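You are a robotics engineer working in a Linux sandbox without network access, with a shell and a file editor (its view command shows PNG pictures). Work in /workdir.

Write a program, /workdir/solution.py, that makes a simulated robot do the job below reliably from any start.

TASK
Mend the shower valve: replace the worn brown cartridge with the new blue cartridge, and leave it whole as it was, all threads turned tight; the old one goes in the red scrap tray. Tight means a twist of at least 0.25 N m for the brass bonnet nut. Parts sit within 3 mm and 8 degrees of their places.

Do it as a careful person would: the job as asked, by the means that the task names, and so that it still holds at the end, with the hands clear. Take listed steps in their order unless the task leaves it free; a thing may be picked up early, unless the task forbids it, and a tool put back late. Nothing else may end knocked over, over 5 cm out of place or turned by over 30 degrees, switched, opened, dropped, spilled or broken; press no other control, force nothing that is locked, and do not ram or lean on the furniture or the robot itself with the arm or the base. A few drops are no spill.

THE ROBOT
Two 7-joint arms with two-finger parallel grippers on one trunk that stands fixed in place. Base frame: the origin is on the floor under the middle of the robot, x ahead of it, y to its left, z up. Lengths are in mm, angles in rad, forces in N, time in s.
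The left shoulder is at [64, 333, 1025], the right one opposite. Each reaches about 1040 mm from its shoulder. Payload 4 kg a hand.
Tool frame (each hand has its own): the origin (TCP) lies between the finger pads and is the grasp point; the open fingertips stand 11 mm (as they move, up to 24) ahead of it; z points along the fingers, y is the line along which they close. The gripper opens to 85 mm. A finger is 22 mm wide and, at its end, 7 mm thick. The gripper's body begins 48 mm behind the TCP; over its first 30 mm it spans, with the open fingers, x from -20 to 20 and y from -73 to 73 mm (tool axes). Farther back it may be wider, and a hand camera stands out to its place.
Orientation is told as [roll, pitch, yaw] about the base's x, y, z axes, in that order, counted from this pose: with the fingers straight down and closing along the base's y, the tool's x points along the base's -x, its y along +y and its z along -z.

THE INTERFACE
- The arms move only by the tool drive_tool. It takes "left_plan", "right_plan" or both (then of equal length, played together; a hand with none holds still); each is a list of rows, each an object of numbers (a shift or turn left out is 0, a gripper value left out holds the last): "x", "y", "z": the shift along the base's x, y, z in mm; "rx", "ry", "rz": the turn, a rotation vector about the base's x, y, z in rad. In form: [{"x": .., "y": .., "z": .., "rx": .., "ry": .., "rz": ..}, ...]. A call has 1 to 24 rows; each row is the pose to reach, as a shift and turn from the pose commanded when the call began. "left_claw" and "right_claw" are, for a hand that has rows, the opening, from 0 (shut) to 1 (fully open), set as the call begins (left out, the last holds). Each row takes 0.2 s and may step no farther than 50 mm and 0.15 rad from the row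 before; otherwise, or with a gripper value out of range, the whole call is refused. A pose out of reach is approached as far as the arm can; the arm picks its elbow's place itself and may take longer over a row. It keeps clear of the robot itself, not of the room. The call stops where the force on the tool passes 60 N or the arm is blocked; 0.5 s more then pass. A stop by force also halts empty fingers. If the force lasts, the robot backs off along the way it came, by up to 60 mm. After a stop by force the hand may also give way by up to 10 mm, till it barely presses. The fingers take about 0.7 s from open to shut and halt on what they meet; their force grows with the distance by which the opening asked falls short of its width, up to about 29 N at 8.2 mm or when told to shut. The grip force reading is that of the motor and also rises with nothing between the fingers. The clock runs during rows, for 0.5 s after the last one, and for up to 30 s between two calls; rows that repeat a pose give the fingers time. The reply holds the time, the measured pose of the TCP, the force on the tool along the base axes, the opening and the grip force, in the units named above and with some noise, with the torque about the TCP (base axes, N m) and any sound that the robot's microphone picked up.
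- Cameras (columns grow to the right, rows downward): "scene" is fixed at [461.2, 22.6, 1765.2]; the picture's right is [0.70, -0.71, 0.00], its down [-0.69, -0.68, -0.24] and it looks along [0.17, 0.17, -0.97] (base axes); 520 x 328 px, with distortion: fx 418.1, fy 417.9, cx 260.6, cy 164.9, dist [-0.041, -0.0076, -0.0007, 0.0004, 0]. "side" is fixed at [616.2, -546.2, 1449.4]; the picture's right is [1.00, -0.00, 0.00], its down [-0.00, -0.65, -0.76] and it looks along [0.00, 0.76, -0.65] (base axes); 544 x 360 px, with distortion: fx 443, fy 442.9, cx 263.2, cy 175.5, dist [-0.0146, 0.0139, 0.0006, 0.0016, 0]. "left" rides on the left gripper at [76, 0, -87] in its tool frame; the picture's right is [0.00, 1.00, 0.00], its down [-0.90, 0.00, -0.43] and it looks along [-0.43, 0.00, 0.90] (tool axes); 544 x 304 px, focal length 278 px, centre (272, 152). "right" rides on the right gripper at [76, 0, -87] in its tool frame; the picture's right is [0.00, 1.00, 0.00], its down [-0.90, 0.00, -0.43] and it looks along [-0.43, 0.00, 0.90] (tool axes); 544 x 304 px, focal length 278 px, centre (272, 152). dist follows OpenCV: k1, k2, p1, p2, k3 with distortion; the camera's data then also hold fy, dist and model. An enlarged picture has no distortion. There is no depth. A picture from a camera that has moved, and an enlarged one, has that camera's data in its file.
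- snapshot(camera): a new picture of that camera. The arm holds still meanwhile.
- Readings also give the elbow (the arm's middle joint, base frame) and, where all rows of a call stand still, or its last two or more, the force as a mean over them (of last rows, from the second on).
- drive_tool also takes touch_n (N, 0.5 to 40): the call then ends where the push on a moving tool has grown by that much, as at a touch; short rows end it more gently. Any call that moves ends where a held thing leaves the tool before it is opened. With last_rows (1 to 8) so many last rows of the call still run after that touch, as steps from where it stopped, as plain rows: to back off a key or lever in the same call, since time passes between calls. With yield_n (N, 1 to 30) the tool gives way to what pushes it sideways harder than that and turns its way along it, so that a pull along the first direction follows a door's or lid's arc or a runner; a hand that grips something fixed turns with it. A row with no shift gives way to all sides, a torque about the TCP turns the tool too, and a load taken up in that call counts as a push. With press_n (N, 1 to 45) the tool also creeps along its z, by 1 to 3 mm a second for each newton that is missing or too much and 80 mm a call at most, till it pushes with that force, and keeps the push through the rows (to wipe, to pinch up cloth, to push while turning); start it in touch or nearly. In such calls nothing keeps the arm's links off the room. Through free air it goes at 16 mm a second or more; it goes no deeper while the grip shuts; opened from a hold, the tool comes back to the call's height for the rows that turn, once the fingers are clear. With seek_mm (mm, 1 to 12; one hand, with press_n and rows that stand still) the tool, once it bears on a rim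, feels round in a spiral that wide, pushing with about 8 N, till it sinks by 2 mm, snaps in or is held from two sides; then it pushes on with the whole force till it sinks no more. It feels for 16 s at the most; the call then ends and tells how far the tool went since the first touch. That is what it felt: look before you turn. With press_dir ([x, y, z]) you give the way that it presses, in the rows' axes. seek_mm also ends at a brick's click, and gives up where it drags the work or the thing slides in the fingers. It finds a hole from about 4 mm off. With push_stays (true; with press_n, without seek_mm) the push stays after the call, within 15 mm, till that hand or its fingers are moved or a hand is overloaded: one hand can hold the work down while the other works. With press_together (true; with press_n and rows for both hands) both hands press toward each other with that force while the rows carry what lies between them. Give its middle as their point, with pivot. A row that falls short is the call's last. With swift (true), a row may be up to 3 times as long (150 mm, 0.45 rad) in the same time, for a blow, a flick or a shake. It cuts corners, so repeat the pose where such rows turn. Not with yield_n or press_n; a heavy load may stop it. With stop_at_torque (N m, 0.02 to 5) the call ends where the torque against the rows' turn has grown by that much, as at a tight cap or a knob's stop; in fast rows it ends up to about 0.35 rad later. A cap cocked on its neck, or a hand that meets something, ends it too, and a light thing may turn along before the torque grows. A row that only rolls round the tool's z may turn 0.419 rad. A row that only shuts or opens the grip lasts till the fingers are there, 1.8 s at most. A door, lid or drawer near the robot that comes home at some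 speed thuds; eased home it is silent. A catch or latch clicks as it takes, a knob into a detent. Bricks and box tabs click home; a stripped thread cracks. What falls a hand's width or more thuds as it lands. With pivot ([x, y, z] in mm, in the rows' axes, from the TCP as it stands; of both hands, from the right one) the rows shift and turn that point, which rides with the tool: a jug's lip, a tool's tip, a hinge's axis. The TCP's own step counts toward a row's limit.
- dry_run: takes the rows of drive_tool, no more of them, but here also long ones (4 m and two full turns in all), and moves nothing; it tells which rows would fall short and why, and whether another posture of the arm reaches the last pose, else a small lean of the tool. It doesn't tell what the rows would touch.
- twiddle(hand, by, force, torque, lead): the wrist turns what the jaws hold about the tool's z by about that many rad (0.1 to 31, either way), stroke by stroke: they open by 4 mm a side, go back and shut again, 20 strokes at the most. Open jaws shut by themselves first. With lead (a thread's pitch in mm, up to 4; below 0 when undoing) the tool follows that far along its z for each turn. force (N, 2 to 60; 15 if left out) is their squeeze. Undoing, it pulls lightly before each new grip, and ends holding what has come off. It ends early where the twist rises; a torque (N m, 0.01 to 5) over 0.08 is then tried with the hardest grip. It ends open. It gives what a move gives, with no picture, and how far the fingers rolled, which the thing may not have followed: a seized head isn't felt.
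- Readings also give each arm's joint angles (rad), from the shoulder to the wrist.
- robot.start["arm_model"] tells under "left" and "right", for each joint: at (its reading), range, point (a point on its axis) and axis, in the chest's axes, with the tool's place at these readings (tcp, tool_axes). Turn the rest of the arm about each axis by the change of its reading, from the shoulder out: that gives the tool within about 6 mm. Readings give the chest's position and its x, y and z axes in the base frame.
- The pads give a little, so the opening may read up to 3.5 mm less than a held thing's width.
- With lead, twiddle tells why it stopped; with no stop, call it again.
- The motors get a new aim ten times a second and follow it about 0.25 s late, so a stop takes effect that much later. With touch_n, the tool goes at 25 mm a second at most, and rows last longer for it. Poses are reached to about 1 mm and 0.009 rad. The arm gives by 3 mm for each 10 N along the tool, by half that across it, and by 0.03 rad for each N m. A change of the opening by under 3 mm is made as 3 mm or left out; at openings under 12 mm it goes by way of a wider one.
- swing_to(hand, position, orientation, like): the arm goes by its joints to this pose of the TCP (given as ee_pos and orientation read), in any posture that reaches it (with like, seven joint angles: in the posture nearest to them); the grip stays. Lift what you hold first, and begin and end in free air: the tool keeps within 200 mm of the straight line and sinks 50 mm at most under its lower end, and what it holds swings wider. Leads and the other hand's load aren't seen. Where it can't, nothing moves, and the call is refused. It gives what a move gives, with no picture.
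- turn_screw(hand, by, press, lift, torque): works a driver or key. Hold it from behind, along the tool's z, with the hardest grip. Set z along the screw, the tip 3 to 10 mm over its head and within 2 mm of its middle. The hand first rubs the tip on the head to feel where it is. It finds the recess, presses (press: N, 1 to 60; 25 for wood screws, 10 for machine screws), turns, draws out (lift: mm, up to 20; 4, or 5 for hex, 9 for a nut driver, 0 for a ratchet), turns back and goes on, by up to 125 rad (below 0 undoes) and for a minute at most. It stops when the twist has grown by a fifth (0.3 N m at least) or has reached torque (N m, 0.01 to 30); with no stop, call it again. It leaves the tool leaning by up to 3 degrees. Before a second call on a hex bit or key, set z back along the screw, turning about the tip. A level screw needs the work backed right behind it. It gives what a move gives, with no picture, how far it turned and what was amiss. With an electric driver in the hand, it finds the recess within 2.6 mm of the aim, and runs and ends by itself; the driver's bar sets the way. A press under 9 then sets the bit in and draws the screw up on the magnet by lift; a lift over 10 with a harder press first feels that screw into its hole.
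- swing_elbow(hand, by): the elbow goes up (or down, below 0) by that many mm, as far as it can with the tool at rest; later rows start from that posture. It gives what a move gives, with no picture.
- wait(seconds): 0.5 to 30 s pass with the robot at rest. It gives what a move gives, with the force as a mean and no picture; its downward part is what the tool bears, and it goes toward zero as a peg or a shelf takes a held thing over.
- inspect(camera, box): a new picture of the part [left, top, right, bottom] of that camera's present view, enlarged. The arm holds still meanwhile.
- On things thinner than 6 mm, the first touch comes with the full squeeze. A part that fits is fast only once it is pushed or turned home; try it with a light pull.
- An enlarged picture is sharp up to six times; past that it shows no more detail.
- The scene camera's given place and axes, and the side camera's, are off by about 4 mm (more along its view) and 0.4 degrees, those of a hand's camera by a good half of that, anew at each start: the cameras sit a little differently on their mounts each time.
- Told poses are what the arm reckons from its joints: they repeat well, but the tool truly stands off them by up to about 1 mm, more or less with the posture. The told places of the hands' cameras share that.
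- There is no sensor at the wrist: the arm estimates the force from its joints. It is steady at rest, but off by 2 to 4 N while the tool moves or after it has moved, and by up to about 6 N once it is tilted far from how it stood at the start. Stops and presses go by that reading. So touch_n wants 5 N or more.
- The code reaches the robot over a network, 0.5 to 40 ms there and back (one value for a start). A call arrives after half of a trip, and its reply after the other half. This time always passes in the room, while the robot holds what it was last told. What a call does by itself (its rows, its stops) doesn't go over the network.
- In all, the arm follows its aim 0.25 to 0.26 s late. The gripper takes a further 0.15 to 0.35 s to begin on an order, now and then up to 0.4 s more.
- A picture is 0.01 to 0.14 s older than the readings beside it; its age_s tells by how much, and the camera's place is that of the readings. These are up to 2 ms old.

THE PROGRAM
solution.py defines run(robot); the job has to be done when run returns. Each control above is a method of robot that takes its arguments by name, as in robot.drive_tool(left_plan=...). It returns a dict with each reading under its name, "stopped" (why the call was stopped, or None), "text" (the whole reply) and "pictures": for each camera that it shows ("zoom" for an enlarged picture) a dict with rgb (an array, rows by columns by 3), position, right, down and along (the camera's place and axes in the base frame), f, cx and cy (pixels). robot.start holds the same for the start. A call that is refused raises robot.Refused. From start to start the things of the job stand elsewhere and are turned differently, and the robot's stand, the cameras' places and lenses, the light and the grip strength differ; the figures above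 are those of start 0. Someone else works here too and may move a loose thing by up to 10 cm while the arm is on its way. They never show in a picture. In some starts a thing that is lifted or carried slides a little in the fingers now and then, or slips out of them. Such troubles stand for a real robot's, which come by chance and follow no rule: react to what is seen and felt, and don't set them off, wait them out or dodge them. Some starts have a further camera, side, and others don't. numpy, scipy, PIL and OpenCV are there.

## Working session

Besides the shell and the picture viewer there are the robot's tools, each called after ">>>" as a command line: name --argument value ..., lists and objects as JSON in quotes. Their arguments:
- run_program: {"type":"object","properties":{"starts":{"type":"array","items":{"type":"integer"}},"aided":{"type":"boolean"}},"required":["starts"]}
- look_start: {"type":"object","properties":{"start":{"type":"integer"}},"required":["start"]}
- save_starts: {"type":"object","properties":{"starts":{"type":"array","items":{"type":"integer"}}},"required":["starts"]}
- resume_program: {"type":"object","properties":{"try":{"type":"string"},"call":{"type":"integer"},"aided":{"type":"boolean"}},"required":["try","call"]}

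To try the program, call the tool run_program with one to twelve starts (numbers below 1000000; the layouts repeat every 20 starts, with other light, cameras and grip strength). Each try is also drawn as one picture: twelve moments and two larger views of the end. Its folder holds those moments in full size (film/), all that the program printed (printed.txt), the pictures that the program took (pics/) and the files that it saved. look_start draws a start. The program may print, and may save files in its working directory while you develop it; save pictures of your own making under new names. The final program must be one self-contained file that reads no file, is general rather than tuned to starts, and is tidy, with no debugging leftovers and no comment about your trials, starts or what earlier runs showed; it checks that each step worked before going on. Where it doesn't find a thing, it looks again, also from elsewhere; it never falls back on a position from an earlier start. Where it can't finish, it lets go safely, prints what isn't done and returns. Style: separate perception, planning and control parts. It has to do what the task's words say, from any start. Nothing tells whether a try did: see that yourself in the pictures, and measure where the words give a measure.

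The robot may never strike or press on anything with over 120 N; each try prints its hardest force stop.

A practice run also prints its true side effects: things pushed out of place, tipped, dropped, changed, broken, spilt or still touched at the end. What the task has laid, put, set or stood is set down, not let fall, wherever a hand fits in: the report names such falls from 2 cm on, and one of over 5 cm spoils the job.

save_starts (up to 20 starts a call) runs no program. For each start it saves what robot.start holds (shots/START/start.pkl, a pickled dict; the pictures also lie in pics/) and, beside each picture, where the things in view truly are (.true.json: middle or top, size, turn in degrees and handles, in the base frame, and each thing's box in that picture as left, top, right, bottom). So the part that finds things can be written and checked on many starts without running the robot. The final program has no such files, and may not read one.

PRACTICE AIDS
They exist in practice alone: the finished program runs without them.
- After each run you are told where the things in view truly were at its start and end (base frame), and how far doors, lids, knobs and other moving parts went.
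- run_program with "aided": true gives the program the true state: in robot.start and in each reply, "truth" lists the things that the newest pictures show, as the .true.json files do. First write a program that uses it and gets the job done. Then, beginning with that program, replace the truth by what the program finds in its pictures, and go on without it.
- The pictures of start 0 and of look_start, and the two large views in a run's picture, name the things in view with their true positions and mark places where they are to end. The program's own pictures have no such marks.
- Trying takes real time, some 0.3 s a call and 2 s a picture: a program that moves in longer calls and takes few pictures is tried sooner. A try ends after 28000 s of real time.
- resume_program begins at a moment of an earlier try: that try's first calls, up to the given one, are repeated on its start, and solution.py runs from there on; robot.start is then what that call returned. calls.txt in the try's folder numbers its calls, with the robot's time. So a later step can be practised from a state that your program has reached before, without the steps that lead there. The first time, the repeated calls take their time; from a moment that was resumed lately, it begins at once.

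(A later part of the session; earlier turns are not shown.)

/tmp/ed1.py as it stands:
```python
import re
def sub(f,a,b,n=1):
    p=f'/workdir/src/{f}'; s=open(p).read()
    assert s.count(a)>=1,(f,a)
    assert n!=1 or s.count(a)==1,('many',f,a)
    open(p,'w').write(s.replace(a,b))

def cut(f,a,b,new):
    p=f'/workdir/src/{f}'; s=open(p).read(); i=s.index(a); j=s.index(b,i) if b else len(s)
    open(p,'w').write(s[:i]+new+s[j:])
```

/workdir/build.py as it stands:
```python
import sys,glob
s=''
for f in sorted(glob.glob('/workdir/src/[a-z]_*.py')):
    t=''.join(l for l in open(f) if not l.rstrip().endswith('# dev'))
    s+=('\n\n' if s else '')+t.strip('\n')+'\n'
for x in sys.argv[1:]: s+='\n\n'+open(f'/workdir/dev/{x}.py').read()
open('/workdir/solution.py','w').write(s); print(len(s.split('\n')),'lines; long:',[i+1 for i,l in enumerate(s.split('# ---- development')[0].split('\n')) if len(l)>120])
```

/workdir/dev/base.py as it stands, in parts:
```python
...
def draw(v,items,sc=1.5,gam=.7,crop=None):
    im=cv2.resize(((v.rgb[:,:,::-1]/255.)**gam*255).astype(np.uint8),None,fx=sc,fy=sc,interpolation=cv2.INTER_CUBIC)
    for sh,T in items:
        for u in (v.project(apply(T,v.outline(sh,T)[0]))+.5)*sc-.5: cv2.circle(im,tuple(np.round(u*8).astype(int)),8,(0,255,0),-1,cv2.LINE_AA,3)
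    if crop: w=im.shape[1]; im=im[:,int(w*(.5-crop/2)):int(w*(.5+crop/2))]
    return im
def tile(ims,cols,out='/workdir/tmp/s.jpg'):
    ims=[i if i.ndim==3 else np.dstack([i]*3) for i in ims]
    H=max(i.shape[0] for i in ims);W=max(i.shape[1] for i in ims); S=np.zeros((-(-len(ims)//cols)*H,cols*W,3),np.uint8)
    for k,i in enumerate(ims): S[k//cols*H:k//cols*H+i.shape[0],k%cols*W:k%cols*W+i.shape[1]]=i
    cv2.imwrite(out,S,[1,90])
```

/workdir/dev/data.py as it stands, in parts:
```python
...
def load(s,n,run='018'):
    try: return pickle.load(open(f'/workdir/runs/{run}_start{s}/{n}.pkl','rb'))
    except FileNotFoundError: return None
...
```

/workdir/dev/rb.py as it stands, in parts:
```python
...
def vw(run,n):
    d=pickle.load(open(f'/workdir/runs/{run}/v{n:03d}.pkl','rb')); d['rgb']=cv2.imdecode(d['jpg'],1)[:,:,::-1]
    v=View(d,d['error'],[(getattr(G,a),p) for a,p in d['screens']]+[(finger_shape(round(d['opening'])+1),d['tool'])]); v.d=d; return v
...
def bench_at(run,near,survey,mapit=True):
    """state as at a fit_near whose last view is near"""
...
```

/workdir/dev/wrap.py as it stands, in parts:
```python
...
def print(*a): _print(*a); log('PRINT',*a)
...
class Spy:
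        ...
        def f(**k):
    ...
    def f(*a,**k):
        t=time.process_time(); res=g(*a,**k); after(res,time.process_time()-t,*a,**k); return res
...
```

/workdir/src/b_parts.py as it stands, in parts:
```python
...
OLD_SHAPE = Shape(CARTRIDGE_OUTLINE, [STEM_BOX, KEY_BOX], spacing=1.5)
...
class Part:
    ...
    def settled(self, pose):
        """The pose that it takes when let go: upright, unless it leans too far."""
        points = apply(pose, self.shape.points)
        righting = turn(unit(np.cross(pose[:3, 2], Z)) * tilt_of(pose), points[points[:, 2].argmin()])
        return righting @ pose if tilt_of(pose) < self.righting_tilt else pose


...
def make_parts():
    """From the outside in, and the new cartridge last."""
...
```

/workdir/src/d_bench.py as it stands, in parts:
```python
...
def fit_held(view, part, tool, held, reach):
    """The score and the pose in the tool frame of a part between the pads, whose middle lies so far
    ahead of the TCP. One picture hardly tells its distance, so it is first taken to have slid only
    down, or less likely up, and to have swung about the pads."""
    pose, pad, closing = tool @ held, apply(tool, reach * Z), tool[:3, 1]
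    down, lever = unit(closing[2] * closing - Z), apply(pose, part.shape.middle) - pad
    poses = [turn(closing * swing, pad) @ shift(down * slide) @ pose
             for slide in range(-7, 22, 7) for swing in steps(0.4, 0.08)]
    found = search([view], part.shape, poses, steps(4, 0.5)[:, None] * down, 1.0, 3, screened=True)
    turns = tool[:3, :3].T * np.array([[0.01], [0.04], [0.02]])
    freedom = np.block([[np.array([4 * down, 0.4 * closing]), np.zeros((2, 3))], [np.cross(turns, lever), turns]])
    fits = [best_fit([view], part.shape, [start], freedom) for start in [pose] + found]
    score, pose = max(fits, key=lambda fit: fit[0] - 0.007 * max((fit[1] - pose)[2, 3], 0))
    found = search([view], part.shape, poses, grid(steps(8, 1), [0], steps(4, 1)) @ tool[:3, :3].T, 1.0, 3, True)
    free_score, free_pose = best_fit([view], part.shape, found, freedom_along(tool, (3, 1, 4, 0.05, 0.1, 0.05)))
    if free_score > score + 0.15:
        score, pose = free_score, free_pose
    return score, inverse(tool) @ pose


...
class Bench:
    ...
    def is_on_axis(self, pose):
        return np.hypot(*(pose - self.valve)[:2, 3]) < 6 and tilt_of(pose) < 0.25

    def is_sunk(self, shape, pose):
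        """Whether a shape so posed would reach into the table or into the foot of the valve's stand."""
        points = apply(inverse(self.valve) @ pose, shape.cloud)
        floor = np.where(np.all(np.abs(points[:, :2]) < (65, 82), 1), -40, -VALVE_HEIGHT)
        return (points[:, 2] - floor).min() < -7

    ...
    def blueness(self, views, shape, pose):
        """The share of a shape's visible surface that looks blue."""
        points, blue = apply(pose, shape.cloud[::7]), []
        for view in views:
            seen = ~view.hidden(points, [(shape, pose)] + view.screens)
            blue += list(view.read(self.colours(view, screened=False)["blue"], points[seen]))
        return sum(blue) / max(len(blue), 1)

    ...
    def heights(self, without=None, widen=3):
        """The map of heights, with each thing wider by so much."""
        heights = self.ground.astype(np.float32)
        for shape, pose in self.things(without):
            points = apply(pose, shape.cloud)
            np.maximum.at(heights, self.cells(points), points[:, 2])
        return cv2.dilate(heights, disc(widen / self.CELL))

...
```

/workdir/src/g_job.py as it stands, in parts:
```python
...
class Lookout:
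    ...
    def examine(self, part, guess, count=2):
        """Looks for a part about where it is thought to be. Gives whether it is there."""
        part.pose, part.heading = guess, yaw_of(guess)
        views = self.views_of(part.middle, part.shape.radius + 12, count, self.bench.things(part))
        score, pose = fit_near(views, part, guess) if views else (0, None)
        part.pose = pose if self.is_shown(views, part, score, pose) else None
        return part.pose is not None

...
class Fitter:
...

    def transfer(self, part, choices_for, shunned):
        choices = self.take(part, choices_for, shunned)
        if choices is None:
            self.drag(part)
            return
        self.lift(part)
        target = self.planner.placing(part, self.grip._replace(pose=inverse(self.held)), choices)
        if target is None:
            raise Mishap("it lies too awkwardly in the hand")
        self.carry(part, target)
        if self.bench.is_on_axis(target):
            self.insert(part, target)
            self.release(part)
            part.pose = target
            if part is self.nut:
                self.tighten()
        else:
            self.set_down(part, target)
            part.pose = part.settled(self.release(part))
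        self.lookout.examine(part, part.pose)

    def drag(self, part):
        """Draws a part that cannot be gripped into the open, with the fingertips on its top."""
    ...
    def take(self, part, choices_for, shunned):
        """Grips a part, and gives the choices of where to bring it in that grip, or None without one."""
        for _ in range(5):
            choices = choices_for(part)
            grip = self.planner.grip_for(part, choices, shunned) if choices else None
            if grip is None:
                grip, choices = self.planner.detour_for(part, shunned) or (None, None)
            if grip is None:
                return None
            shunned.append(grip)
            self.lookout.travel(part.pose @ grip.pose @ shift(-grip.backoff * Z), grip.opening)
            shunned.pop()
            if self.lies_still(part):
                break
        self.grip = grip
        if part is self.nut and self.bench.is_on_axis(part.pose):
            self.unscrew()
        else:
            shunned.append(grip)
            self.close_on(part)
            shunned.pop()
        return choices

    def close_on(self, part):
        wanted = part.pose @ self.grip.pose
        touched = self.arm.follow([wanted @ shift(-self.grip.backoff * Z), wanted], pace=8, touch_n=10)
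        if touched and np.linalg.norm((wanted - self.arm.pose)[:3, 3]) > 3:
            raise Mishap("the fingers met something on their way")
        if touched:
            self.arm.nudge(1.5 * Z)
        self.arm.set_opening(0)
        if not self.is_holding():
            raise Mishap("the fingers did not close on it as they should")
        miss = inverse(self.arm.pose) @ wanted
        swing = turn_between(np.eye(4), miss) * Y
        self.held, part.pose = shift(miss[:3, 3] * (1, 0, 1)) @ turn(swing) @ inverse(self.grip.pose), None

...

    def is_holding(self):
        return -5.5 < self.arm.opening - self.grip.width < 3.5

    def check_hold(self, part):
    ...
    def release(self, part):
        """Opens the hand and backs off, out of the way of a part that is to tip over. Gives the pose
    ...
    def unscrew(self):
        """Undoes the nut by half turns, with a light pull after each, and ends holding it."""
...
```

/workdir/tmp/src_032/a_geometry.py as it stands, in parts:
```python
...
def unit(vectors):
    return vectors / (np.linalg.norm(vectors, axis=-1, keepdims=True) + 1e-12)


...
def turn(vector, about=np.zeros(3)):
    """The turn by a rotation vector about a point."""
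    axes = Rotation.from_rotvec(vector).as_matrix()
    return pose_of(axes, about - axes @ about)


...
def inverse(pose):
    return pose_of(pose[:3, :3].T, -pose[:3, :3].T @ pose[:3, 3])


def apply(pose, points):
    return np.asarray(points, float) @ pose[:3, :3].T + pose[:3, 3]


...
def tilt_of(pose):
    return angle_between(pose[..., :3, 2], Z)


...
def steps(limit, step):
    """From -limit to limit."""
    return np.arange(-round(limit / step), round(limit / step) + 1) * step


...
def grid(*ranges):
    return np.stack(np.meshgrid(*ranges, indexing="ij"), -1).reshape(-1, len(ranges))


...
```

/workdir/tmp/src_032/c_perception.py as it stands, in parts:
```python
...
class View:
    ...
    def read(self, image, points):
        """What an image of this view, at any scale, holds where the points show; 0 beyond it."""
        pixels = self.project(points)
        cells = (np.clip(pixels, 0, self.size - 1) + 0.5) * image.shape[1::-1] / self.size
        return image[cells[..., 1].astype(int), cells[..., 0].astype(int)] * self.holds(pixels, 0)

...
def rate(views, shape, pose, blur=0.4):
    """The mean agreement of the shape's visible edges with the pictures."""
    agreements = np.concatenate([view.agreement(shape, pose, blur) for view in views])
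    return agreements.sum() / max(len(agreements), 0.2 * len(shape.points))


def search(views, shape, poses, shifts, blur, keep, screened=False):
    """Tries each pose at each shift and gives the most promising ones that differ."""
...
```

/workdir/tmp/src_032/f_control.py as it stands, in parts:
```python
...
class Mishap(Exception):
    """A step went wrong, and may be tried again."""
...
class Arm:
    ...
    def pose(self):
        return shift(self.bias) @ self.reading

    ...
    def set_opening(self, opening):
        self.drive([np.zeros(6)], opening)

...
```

```bash
cd /workdir && awk '/> move.*trim plate/{f=1} f' runs/034_start27/log.txt | grep -E "= (grip|detour|placing|fit_|leads|DROP)|PRINT|> drag|> put_a" | cut -c1-170 | head -48;  echo "== 25"; awk '/> move.*old cart/{f=1} f' runs/034_start25/log.txt | grep -E "= (grip|detour|placing|fit_|leads|DROP)|PRINT|> drag" | cut -c1-130 | head -30
```

```text
  = grip w56 z[0.00 0.00 -1.00] y[0.00 1.00 0.00] at[0 0 28] cost0.0 0.7s
  = fit_slid trim plate v[26] s0.87 [645.1 211.2 814.1] yaw -179.9 tilt 0.0 | err [0.1 1.2 -0.1] yaw 0 T.tilt 0 0.3s
  = fit_held trim plate v[27] s0.83 [644.9 211.6 894.0] yaw -179.7 tilt 0.6 | err [0.0 1.6 -0.1] yaw 0 T.tilt 0 | held [-0.3 -0.2 28.5] d [-0.2 -0.2 -0.3] [0.3 -0.7 0.0] 
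  = placing ('[589 418 740]', -150, 0)
  = DROP at [616 323 919] 9 21
PRINT With the trim plate: dropped.
  = fit_near trim plate v[28, 29, 30] s0.02 [621.5 325.0 784.1] yaw -161.3 tilt 19.9 | err [-11.7 -83.8 42.4] yaw -169 T.tilt 178 1.1s
  = leads [661 448 755] [664 382 755] [607 379 755] [595 436 755]
  = fit_lying trim plate v[33, 34] s0.94 [632.3 412.9 759.2] yaw 18.8 tilt 179.5 | err [0.3 0.8 -1.6] yaw 11 T.tilt 178 0.5s
  = fit_near trim plate v[35, 36] s0.94 [632.5 412.8 759.6] yaw 18.7 tilt 179.8 | err [0.4 0.8 -1.2] yaw 11 T.tilt 178 0.6s
  = grip None 0.0s
  = detour w45 z[0.61 0.35 0.71] y[0.50 -0.87 -0.00] at[-27 32 -6] cost3.0 3.4s
  = fit_slid trim plate v[37] s0.90 [632.0 412.9 759.6] yaw 18.8 tilt 179.8 | err [-0.0 0.8 -1.2] yaw 11 T.tilt 178 0.2s
  = fit_held trim plate v[38] s0.27 [625.1 414.3 795.0] yaw 20.3 tilt 161.4 | err [-11.0 1.9 -8.4] yaw 11 T.tilt 173 | held [16.0 41.5 17.1] d [15.9 -0.0 6.6] [0.0 18.6 -
PRINT With the trim plate: the camera does not show how it lies in the hand.
> put_aside c111 t205 trim plate
  = placing ('[589 418 760]', 19, 180)
  = fit_held trim plate v[39] s0.29 [589.7 417.7 770.2] yaw 19.6 tilt 175.6 | err [0.4 -0.6 4.4] yaw 11 T.tilt 173 | held [2.3 41.7 13.0] d [2.2 0.2 2.5] [0.1 -4.3 -0.9] 
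PRINT With the trim plate: the camera does not show how it lies in the hand.
  = fit_near trim plate v[40, 41, 42] s0.93 [589.4 418.3 759.6] yaw 19.0 tilt 179.9 | err [0.5 1.3 -0.3] yaw 9 T.tilt 180 0.7s
  = grip None 0.0s
  = detour w45 z[0.61 0.35 0.71] y[0.50 -0.87 -0.00] at[-27 32 -6] cost3.0 3.2s
  = fit_slid trim plate v[45] s0.92 [589.1 418.2 759.6] yaw 18.9 tilt 179.9 | err [0.1 1.3 -0.3] yaw 9 T.tilt 180 0.2s
  = fit_held trim plate v[46] s0.24 [590.1 417.9 753.1] yaw 18.9 tilt 175.6 | err [1.8 -0.2 -10.7] yaw 8 T.tilt 171 | held [12.9 41.3 25.6] d [13.3 -0.2 15.8] [0.1 -4.7 -
PRINT With the trim plate: the camera does not show how it lies in the hand.
> put_aside c133 t252 trim plate
  = placing ('[589 418 760]', 19, 180)
  = fit_held trim plate v[47] s0.24 [588.6 418.5 774.3] yaw 18.6 tilt 175.7 | err [0.4 0.5 10.4] yaw 8 T.tilt 171 | held [-0.9 41.6 9.6] d [-0.5 0.1 -0.3] [0.0 -4.5 0.4] 
PRINT With the trim plate: the camera does not show how it lies in the hand.
  = fit_near trim plate v[48, 49, 50] s0.85 [589.5 419.0 760.9] yaw 18.9 tilt 179.5 | err [0.5 2.0 1.1] yaw 8 T.tilt 180 0.7s
  = grip None 0.0s
  = detour w45 z[0.61 0.35 0.71] y[0.50 -0.87 -0.00] at[-27 32 -6] cost3.0 3.3s
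  = fit_slid trim plate v[53] s0.79 [586.9 418.8 760.9] yaw 19.2 tilt 179.5 | err [-2.1 1.9 1.1] yaw 8 T.tilt 180 0.2s
  = grip None 0.0s
  = detour w45 z[0.61 0.35 0.71] y[0.50 -0.87 -0.00] at[-27 32 -6] cost3.0 3.3s
  = fit_slid trim plate v[54] s0.79 [587.0 418.9 760.9] yaw 19.7 tilt 179.5 | err [-2.0 2.0 1.1] yaw 9 T.tilt 180 0.2s
  = fit_held trim plate v[55] s0.24 [586.9 418.8 774.6] yaw 19.5 tilt 174.7 | err [0.9 -0.2 10.7] yaw 6 T.tilt 172 | held [-1.0 41.6 9.0] d [-0.9 0.1 -0.8] [-0.0 -5.3 0.4
PRINT With the trim plate: the camera does not show how it lies in the hand.
> put_aside c160 t312 trim plate
  = placing ('[556 49 760]', -70, 179)
PRINT With the trim plate: the part slipped out of the fingers.
  = fit_near trim plate v[56, 57, 58] s0.07 [580.4 392.2 814.4] yaw 9.8 tilt 178.8 | err [2.4 2.4 54.5] yaw -4 T.tilt 180 0.7s
  = leads [592 430 755] [577 346 755] [622 358 755] [628 403 755]
  = fit_lying trim plate v[61, 62] s0.94 [578.6 391.2 759.6] yaw -170.1 tilt 179.8 | err [0.6 1.1 -0.2] yaw 176 T.tilt 180 0.5s
  = fit_near trim plate v[63, 64] s0.93 [578.5 391.2 759.6] yaw -170.2 tilt 179.7 | err [0.5 1.1 -0.3] yaw 176 T.tilt 180 0.5s
  = grip None 0.0s
  = detour w45 z[-0.00 0.00 1.00] y[-1.00 -0.00 -0.00] at[42 0 -9] cost3.0 3.3s
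  = fit_slid trim plate v[65] s0.89 [578.7 391.2 759.6] yaw -170.0 tilt 179.7 | err [0.7 1.2 -0.3] yaw 176 T.tilt 180 0.2s
== 25
  = grip w9 z[0.00 0.00 -1.00] y[0.00 1.00 0.00] at[0 0 84] cost0.0 4.5s
  = fit_slid old cartridge v[77] s0.62 [544.2 159.7 794.4] yaw -179.3 tilt 0.0 | err [-0.6 -0.4 0.4] yaw 1 T.tilt 0 0.4s
  = fit_held old cartridge v[78] s0.74 [544.4 159.5 841.6] yaw -179.2 tilt 0.2 | err [-0.3 -0.4 0.6] yaw 1 T.tilt 0 | held [0.3 0.
  = placing ('[596 -85 744]', -180, 0)
  = DROP at [544 160 927] 1 20
PRINT With the old cartridge: dropped.
  = fit_near old cartridge v[79, 80, 81] s0.12 [546.2 118.2 831.6] yaw 89.9 tilt 1.7 | err [-70.4 75.2 121.6] yaw 126 T.tilt 90 1.
  = leads [597 62 755] [636 38 755] [543 161 818] [669 5 755]
  = fit_lying old cartridge v[84, 85] s0.41 [649.5 18.5 750.9] yaw 37.4 tilt 88.5 | err [-0.4 0.2 0.8] yaw 73 T.tilt 90 3.7s
  = fit_tumbled old cartridge v[84, 85] s0.36 [650.3 18.8 752.6] yaw 52.3 tilt 87.6 | err [0.4 0.6 1.3] yaw 88 T.tilt 90 4.4s
  = fit_lying old cartridge v[86, 87] s0.32 [650.1 18.4 752.2] yaw -53.2 tilt 87.6 | err [0.7 0.5 2.8] yaw -17 T.tilt 90 3.7s
  = fit_tumbled old cartridge v[86, 87] s0.24 [654.8 64.7 772.4] yaw 92.7 tilt 163.5 | err [25.7 17.8 -21.9] yaw 129 T.tilt 90 4.0
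  = fit_lying old cartridge v[88, 89] s0.23 [509.5 249.4 756.3] yaw 10.6 tilt 90.2 | err [-97.8 161.4 3.1] yaw 47 T.tilt 90 3.4s
  = fit_tumbled old cartridge v[88, 89] s0.57 [545.3 158.8 828.3] yaw 0.0 tilt 142.6 | err [-96.4 114.7 40.1] yaw 36 T.tilt 90 3.7
  = fit_lying old cartridge v[90, 91] s0.29 [650.9 78.6 756.2] yaw -8.1 tilt 93.0 | err [43.7 -9.3 2.6] yaw 28 T.tilt 90 3.4s
  = fit_tumbled old cartridge v[90, 91] s0.37 [650.7 70.2 765.9] yaw 4.9 tilt 130.7 | err [38.1 -8.1 -15.2] yaw 41 T.tilt 90 3.8s
  = leads [753 221 755] [732 305 755] [759 176 755] [759 341 755]
  = fit_lying old cartridge v[94, 95] s0.31 [757.8 202.1 754.8] yaw 26.0 tilt 89.8 | err [148.4 113.8 3.6] yaw 62 T.tilt 90 3.7s
  = fit_tumbled old cartridge v[94, 95] s0.42 [753.6 254.9 816.9] yaw -178.7 tilt 141.2 | err [136.4 182.0 30.3] yaw -143 T.tilt 9
  = fit_near old cartridge v[96, 97] s0.15 [747.6 243.3 839.2] yaw -172.0 tilt 140.7 | err [132.2 170.0 52.9] yaw -136 T.tilt 90 1
  = fit_lying old cartridge v[98, 99] s0.35 [755.1 204.7 749.5] yaw -171.3 tilt 86.4 | err [129.7 200.8 -1.0] yaw -135 T.tilt 90 3
  = fit_tumbled old cartridge v[98, 99] s0.35 [734.9 310.8 778.4] yaw -88.2 tilt 141.6 | err [118.4 236.7 -7.2] yaw -52 T.tilt 90 
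  = fit_lying old cartridge v[100, 101] s0.29 [758.0 201.6 755.3] yaw 49.6 tilt 88.8 | err [148.7 113.3 5.0] yaw 86 T.tilt 90 3.5s
  = fit_tumbled old cartridge v[100, 101] s0.50 [760.4 205.1 774.3] yaw 56.1 tilt 163.6 | err [138.8 149.6 -20.4] yaw 92 T.tilt 90
  = fit_lying old cartridge v[102, 103] s0.27 [729.6 323.8 750.8] yaw -171.7 tilt 89.1 | err [117.1 235.0 -1.5] yaw -136 T.tilt 90
  = fit_tumbled old cartridge v[102, 103] s0.28 [758.6 325.4 852.2] yaw 86.7 tilt 158.2 | err [125.7 280.4 59.3] yaw 123 T.tilt 90
PRINT Stopped: the old cartridge was not found. Not done: put the old cartridge in the tray; fit the new cartridge; fit the bonnet
```

```bash
cd /workdir && awk '/fit_slid trim plate v\[65\]/{f=1} f' runs/034_start27/log.txt | cut -c1-190 | head -24; cd dev; cat > t_25.py <<'E'
from rb import *
run='034_start25'
vs=[vw(run,n) for n in (84,85)]; f=pickle.load(open(f'/workdir/runs/{run}/f085_lying.pkl','rb'))
b,_,P,_=bench_at(run,81,(82,83)); old=b.parts[4]; pose=f[5]
print(b.is_sunk(old.shape,pose),b.blueness(vs,old.shape,pose),[ (round(s,2),round(rate(vs,old.shape,pose@turn(Z*s)),2)) for s in np.arange(-3.1,3.2,.2)], pose[2,:3])
tile([draw(v,[(old.shape,pose)],1.2) for v in vs],2)
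E
python3 t_25.py | sed 's/np.float64//g;s/np.float32//g'
```

```text
  = fit_slid trim plate v[65] s0.89 [578.7 391.2 759.6] yaw -170.0 tilt 179.7 | err [0.7 1.2 -0.3] yaw 176 T.tilt 180 0.2s
      c185 t361 [0.2 -1.1 -23.5]x5 touch_n=10 -> [536.9 383.2 768.3] [-0.01 -0.00 -1.40] F [-1 1 1] T -0.12 w 66.7 0.1 q [0.5 1.0 1.0 1.7 -1.0 1.0 -0.8] 
      c186 t363 [0.0 0.0 0.0]x1 claw=0 -> [537.0 383.2 768.6] [-0.01 0.00 -1.40] F [-2 -2 0] T -0.18 w 40.5 37.3 q [0.5 1.0 1.0 1.8 -1.0 1.0 -0.8] 
> lift c186 t363 trim plate
      c187 t364 [0.0 0.0 14.4]x4  -> [537.1 383.3 783.8] [-0.01 0.00 -1.40] F [-2 -2 -1] T -0.24 w 40.5 36.8 q [0.5 1.0 1.0 1.7 -1.0 1.0 -0.8] 
  = fit_held trim plate v[66] s0.72 [578.5 391.8 775.3] yaw -169.5 tilt 178.2 | err [-1.5 1.1 0.4] yaw 176 T.tilt 180 | held [0.1 41.9 7.7] d [0.3 0.4 -0.7] [-0.5 2.0 -0.5] Td [-0.7 1.8 -0.2
  = placing ('[577 427 760]', 90, 180)
> carry c188 t364 trim plate
      c189 t371 [39.9 84.8 -1.4]x15  -> [577.1 467.9 782.4] [-0.01 -0.03 3.13] F [-3 -2 -2] T -0.25 w 40.5 36.2 q [0.1 0.9 0.7 1.5 -0.6 1.0 0.7] 
  = fit_held trim plate v[67] s0.85 [577.0 426.5 773.0] yaw 90.0 tilt 178.4 | err [0.7 1.5 0.2] yaw 176 T.tilt 178 | held [0.1 42.7 8.4] d [0.0 0.8 0.7] [-0.3 -1.7 0.1] Td [-0.9 2.4 0.9] 2.6
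> set_down c190 t371 trim plate
      c191 t374 [-0.4 1.0 -3.1]x2 touch_n=8 -> [576.4 468.8 779.4] [-0.01 -0.01 3.13] F [-1 -2 -1] T -0.26 w 40.5 36.4 q [0.1 0.9 0.6 1.5 -0.6 0.9 0.8] 
      c192 t375 [0.0 0.0 -12.0]x4 touch_n=6 -> [576.5 468.7 769.1] [-0.01 -0.01 3.13] F [-2 -1 -3] T -0.12 w 40.5 36.6 q [0.1 0.9 0.6 1.5 -0.6 0.9 0.8] stopped in row 4 (left hand): the forc
      c193 t377 [0.0 0.0 0.0]x1 claw=0.79 -> [576.5 468.7 769.2] [-0.01 -0.01 3.13] F [-2 -1 -1] T -0.09 w 67.6 0.1 q [0.1 0.9 0.6 1.5 -0.6 0.9 0.8] 
      c194 t378 [0.1 -0.2 23.2]x4  -> [577.0 469.1 792.5] [-0.01 -0.01 3.13] F [-4 1 -1] T -0.35 w 67.6 0.0 q [0.1 0.9 0.7 1.5 -0.6 0.9 0.7] 
      c195 t379 [0.7 -43.1 33.7]x4 claw=1 -> [577.1 425.3 826.2] [-0.00 0.00 3.14] F [-3 -2 -1] T -0.26 w 85.1 0.0 q [0.2 0.8 0.7 1.5 -0.6 1.0 0.6] 
      c197 t383 [-1.2 2.6 0.0]x14 claw=1 -> [576.4 428.4 825.9] [0.00 0.00 -1.56] F [-2 -1 -2] T -0.1 w 85.1 0.1 q [0.4 0.9 1.0 1.6 -0.9 1.2 -0.7] 
  = fit_near trim plate v[68, 69] s0.92 [576.2 426.6 759.6] yaw 89.6 tilt 179.9 | err [0.2 0.6 -0.2] yaw 177 T.tilt 180 0.5s
      c199 t384 [-0.4 -1.0 0.2]x2 claw=1 -> [576.3 427.1 825.9] [0.01 -0.00 -1.57] F [-2 -1 -1] T -0.18 w 85.1 0.1 q [0.4 0.9 1.0 1.6 -0.9 1.2 -0.7] 
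      c201 t388 [1.4 -1.5 0.2]x14 claw=1 -> [577.2 425.8 826.2] [-0.00 -0.00 3.14] F [-1 -2 -1] T -0.28 w 85.1 0.0 q [0.2 0.8 0.7 1.5 -0.6 1.0 0.6] 
      c203 t391 [-1.4 -2.0 -0.1]x14 claw=1 -> [576.0 423.6 826.1] [-0.00 0.00 1.57] F [-2 -2 -1] T -0.13 w 85.1 0.1 q [-0.0 0.7 0.3 1.5 -0.2 0.9 1.9] 
      c205 t393 swing_to  -> [575.6 423.3 826.1] [-0.00 0.00 1.58] F [-2 -2 1] T -0.3 w 85.1 0.1 q [0.3 0.8 0.8 1.6 -0.7 1.0 2.3] 
  = fit_near trim plate v[70, 71, 72] s0.93 [576.1 426.6 759.7] yaw 89.6 tilt 179.9 | err [0.2 0.6 -0.1] yaw 177 T.tilt 180 0.7s
      c206 t398 [6.4 -226.5 241.1]x20 claw=1 -> [582.3 197.1 1067.2] [-0.14 0.34 2.81] F [-2 -2 -2] T 0.06 w 85.1 0.0 q [1.2 0.6 1.4 1.5 -0.7 1.2 0.6] 
True 0.0 [((-3.1), (0.43)), ((-2.9), (0.37)), ((-2.7), (0.33)), ((-2.5), (0.31)), ((-2.3), (0.32)), ((-2.1), (0.33)), ((-1.9), (0.35)), ((-1.7), (0.34)), ((-1.5), (0.34)), ((-1.3), (0.33)), ((-1.1), (0.27)), ((-0.9), (0.27)), ((-0.7), (0.27)), ((-0.5), (0.32)), ((-0.3), (0.33)), ((-0.1), (0.37)), ((0.1), (0.36)), ((0.3), (0.34)), ((0.5), (0.36)), ((0.7), (0.26)), ((0.9), (0.3)), ((1.1), (0.27)), ((1.3), (0.33)), ((1.5), (0.39)), ((1.7), (0.41)), ((1.9), (0.33)), ((2.1), (0.3)), ((2.3), (0.29)), ((2.5), (0.33)), ((2.7), (0.37)), ((2.9), (0.39)), ((3.1), (0.44))] [ 0.99 -0.12  0.03]
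```

View /workdir/tmp/s.jpg

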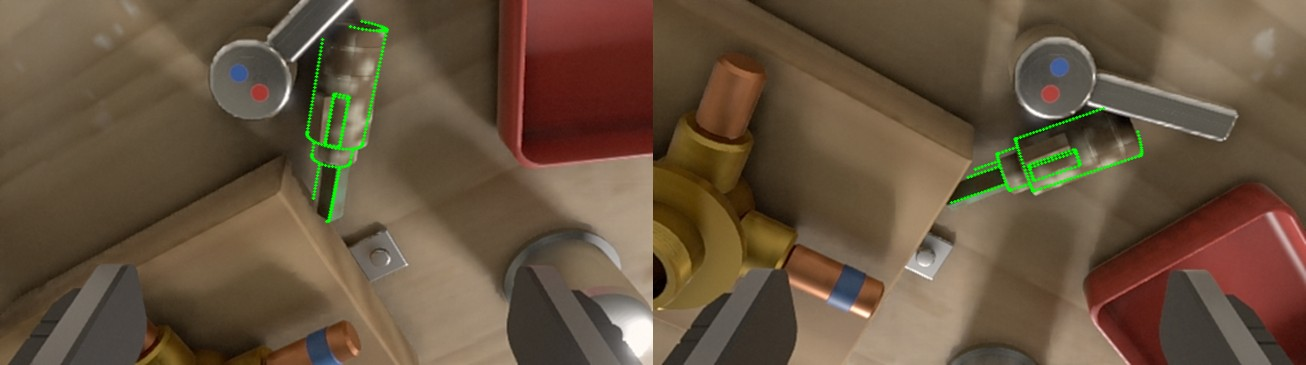

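```bash
cd /workdir && grep -B7 "no longer between" runs/034_start27/log.txt | cut -c1-190 | head -24; cd dev; python3 -c "
from rb import *
b,_,P,_=bench_at('034_start25',81,(82,83),False); print(b.valve)
f=pickle.load(open('/workdir/runs/034_start25/f085_lying.pkl','rb')); p=apply(inverse(b.valve)@f[5],OLD_SHAPE.cloud); print(p.min(0),p.max(0))"
```

```text
      c211 t410 [9.5 45.7 -237.0]x20 claw=0.79 -> [614.1 355.7 885.8] [-0.23 0.55 -1.99] F [-1 -0 -0] T -0.23 w 67.2 0.1 q [0.8 1.3 1.6 1.3 -0.8 1.4 -0.7] 
      c212 t412 [2.8 13.5 -70.6]x8 claw=0.79 -> [617.3 368.7 815.6] [-0.00 0.79 -1.57] F [-1 -1 -0] T -0.14 w 67.2 0.1 q [0.9 1.6 1.7 1.3 -0.9 1.3 -1.2] 
  = fit_slid trim plate v[75] s0.95 [576.0 426.6 759.7] yaw 89.7 tilt 179.9 | err [-0.0 0.6 -0.1] yaw 177 T.tilt 180 0.2s
      c214 t416 [-0.2 49.2 -49.1]x11 touch_n=10 -> [617.2 418.4 766.0] [0.01 0.78 -1.57] F [-1 -1 -0] T -0.26 w 67.2 0.0 q [0.8 1.6 1.6 1.4 -1.0 1.2 -1.1] 
      c215 t418 [0.0 0.0 0.0]x1 claw=0 -> [617.2 418.2 766.1] [0.01 0.78 -1.57] F [-1 -0 -0] T -0.26 w 42.3 36.0 q [0.8 1.6 1.6 1.4 -1.0 1.2 -1.1] 
> lift c215 t418 trim plate
      c216 t420 [0.0 0.0 14.3]x4  -> [616.9 418.0 781.6] [-0.01 0.78 -1.58] F [-1 -2 3] T -0.19 w 38.4 30.4 q [0.8 1.6 1.6 1.4 -1.0 1.2 -1.1] 
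PRINT With the trim plate: it is no longer between the fingers.
--
      c232 t455 [8.9 44.9 -236.9]x20 claw=0.79 -> [613.9 355.8 886.1] [-0.23 0.55 -1.99] F [-4 -2 0] T -0.42 w 67.2 0.0 q [0.8 1.2 1.4 1.3 -0.7 1.3 -0.8] 
      c233 t457 [2.6 13.2 -71.1]x8 claw=0.79 -> [616.9 368.1 815.5] [-0.00 0.78 -1.57] F [-3 -0 -0] T -0.5 w 67.2 0.0 q [0.9 1.5 1.5 1.3 -0.8 1.2 -1.3] 
  = fit_slid trim plate v[81] s0.94 [575.1 426.2 759.6] yaw 89.9 tilt 179.8 | err [0.1 1.1 -0.3] yaw 178 T.tilt 180 0.2s
      c235 t461 [-0.5 49.5 -49.3]x11 touch_n=10 -> [616.2 418.6 766.0] [-0.00 0.78 -1.58] F [-2 -1 0] T -0.51 w 67.2 0.0 q [0.8 1.6 1.5 1.4 -0.8 1.1 -1.2] 
      c236 t462 [0.0 0.0 0.0]x1 claw=0 -> [616.7 417.6 766.8] [-0.02 0.79 -1.58] F [-3 -2 0] T -0.64 w 41.6 36.7 q [0.8 1.6 1.5 1.4 -0.8 1.1 -1.2] 
> lift c236 t462 trim plate
      c237 t464 [0.0 0.0 14.1]x4  -> [616.7 417.7 781.6] [-0.01 0.79 -1.58] F [0 -1 4] T -0.34 w 38.0 30.2 q [0.8 1.5 1.5 1.4 -0.8 1.1 -1.2] 
PRINT With the trim plate: it is no longer between the fingers.
--
      c253 t498 [8.7 45.5 -236.7]x20 claw=0.79 -> [613.4 355.7 886.3] [-0.23 0.55 -2.00] F [-2 -1 -1] T -0.46 w 66.7 0.1 q [0.8 1.2 1.4 1.3 -0.7 1.3 -0.8] 
      c254 t500 [2.4 13.1 -71.3]x8 claw=0.79 -> [615.4 368.7 815.3] [0.00 0.78 -1.57] F [-1 -1 0] T -0.23 w 66.7 0.1 q [0.9 1.5 1.5 1.4 -0.7 1.2 -1.3] 
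  = fit_slid trim plate v[87] s0.94 [574.5 425.7 759.6] yaw 89.9 tilt 180.0 | err [-0.5 0.7 -0.2] yaw 179 T.tilt 180 0.2s
      c256 t504 [0.4 48.4 -49.0]x11 touch_n=10 -> [616.0 416.8 766.3] [-0.00 0.79 -1.57] F [-3 -0 -0] T -0.49 w 66.7 0.0 q [0.8 1.6 1.5 1.4 -0.8 1.1 -1.2] 
      c257 t505 [0.0 0.0 0.0]x1 claw=0 -> [616.5 416.9 767.1] [-0.01 0.79 -1.58] F [-2 -1 2] T -0.58 w 41.6 36.4 q [0.8 1.6 1.5 1.4 -0.8 1.1 -1.2] 
> lift c257 t505 trim plate
[[ -1.    -0.01   0.   543.87]
 [  0.01  -1.     0.   159.55]
 [  0.     0.     1.   810.4 ]
 [  0.     0.     0.     1.  ]]
[-114.89   81.83  -71.63] [-37.51 149.15 -42.47]
```

```bash
cd /workdir && cat > /tmp/e38.py <<'E'
exec(open('/tmp/ed1.py').read())
sub('d_bench.py','< (65, 82), 1)','< (50, 65), 1)')
sub('d_bench.py','''    found = search([view], part.shape, poses, grid(steps(8, 1), [0], steps(4, 1))''','''    if abs(lever @ closing) > 20:
        poses += [turn(unit(np.cross(Z, lever)) * sag, pad) @ start for sag in (0.08, 0.16, 0.24) for start in poses]
    found = search([view], part.shape, poses, grid(steps(8, 1), [0], steps(4, 1))''')
E
python3 /tmp/e38.py; cd dev; cat > t_27.py <<'E'
from rb import *
run='034_start27'; plate=make_parts()[1]
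for n in (38,39,46,47,55,66,67):
    f=pickle.load(open(f'/workdir/runs/{run}/f{n:03d}_held.pkl','rb')); v=vw(run,n); t=time.time()
    s,h=fit_held(v,plate,*f[3]); T=f[3][0]@h
    print(n,round(s,2),np.degrees(tilt_of(T)).round(1),(h-f[3][1])[:3,3],'opening',v.d['opening'],round(time.time()-t,1))
E
python3 t_27.py
```

```text
38 0.27 161.4 [15.92 -0.03  6.6 ] opening 40.5 6.0
39 0.46 171.4 [ 3.71 -1.01  5.95] opening 40.5 6.1
46 0.54 170.6 [ 7.94 -0.69  3.94] opening 40.0 6.0
47 0.53 170.6 [ 7.89 -0.75  4.02] opening 40.0 6.0
55 0.43 171.1 [ 6.1  -1.26  5.22] opening 39.6 5.9
66 0.72 178.2 [ 0.3   0.42 -0.66] opening 40.5 5.8
67 0.85 178.4 [0.05 0.77 0.69] opening 40.5 5.7
```

```bash
cd /workdir && cat > /tmp/e39.py <<'E'
exec(open('/tmp/ed1.py').read())
sub('g_job.py','''        self.grip = grip
        if part is self.nut and self.bench.is_on_axis(part.pose):
            self.unscrew()
        else:
            shunned.append(grip)
            self.close_on(part)
            shunned.pop()
        return choices
''','''        self.grip = grip
        shunned.append(grip)
        if part is self.nut and self.bench.is_on_axis(part.pose):
            self.unscrew()
        else:
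            self.close_on(part)
        return choices
''')
sub('g_job.py','''    def transfer(self, part, choices_for, shunned):
''','''    def transfer(self, part, choices_for, shunned):
        """Moves a part once. The grip stays among the shunned ones unless all goes well."""
''')
sub('g_job.py','''            part.pose = part.settled(self.release(part))
        self.lookout.examine(part, part.pose)
''','''            part.pose = part.settled(self.release(part))
        shunned.pop()
        self.lookout.examine(part, part.pose)
''')
sub('g_job.py','''        self.arm.set_opening(0)
        if not self.is_holding():
            raise Mishap("the fingers did not close on it as they should")
        miss =''','''        self.shut_fingers()
        miss =''')
sub('g_job.py','''            self.arm.set_opening(0)
            if not self.is_holding():
                raise Mishap("the fingers did not close on it as they should")
''','''            self.shut_fingers()
''')
sub('g_job.py','''    def is_holding(self):
        return -5.5 < self.arm.opening - self.grip.width < 3.5
''','''    def shut_fingers(self):
        self.arm.set_opening(0)
        if not -5.5 < self.arm.opening - self.grip.width < 3.5:
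            raise Mishap("the fingers did not close on it as they should")

    def is_holding(self):
        return self.arm.opening > 2.5 and self.arm.read("grip_force") > 10
''')
E
python3 /tmp/e39.py; python3 build.py wrap drop; grep -h "claw=0 " runs/03[34]*/log.txt | awk '{for(i=1;i<=NF;i++) if($i=="w"){ if($(i+1)>2.5) print $(i+2), $(i+1)}}' | sort -n | head -5;  grep -h -B1 "= fit_held" runs/0{27,31,33,34}*/log.txt | grep " w " | awk '{for(i=1;i<=NF;i++) if($i=="w"){ if($(i+1)>2.5) print $(i+2), $(i+1)}}' | sort -n | head -5
```

```text
1836 lines; long: []
29.0 40.5
29.4 40.5
29.7 40.5
29.7 47.9
29.7 8.8
27.1 32.0
27.2 48.0
27.3 32.0
27.3 40.4
27.3 55.6
```

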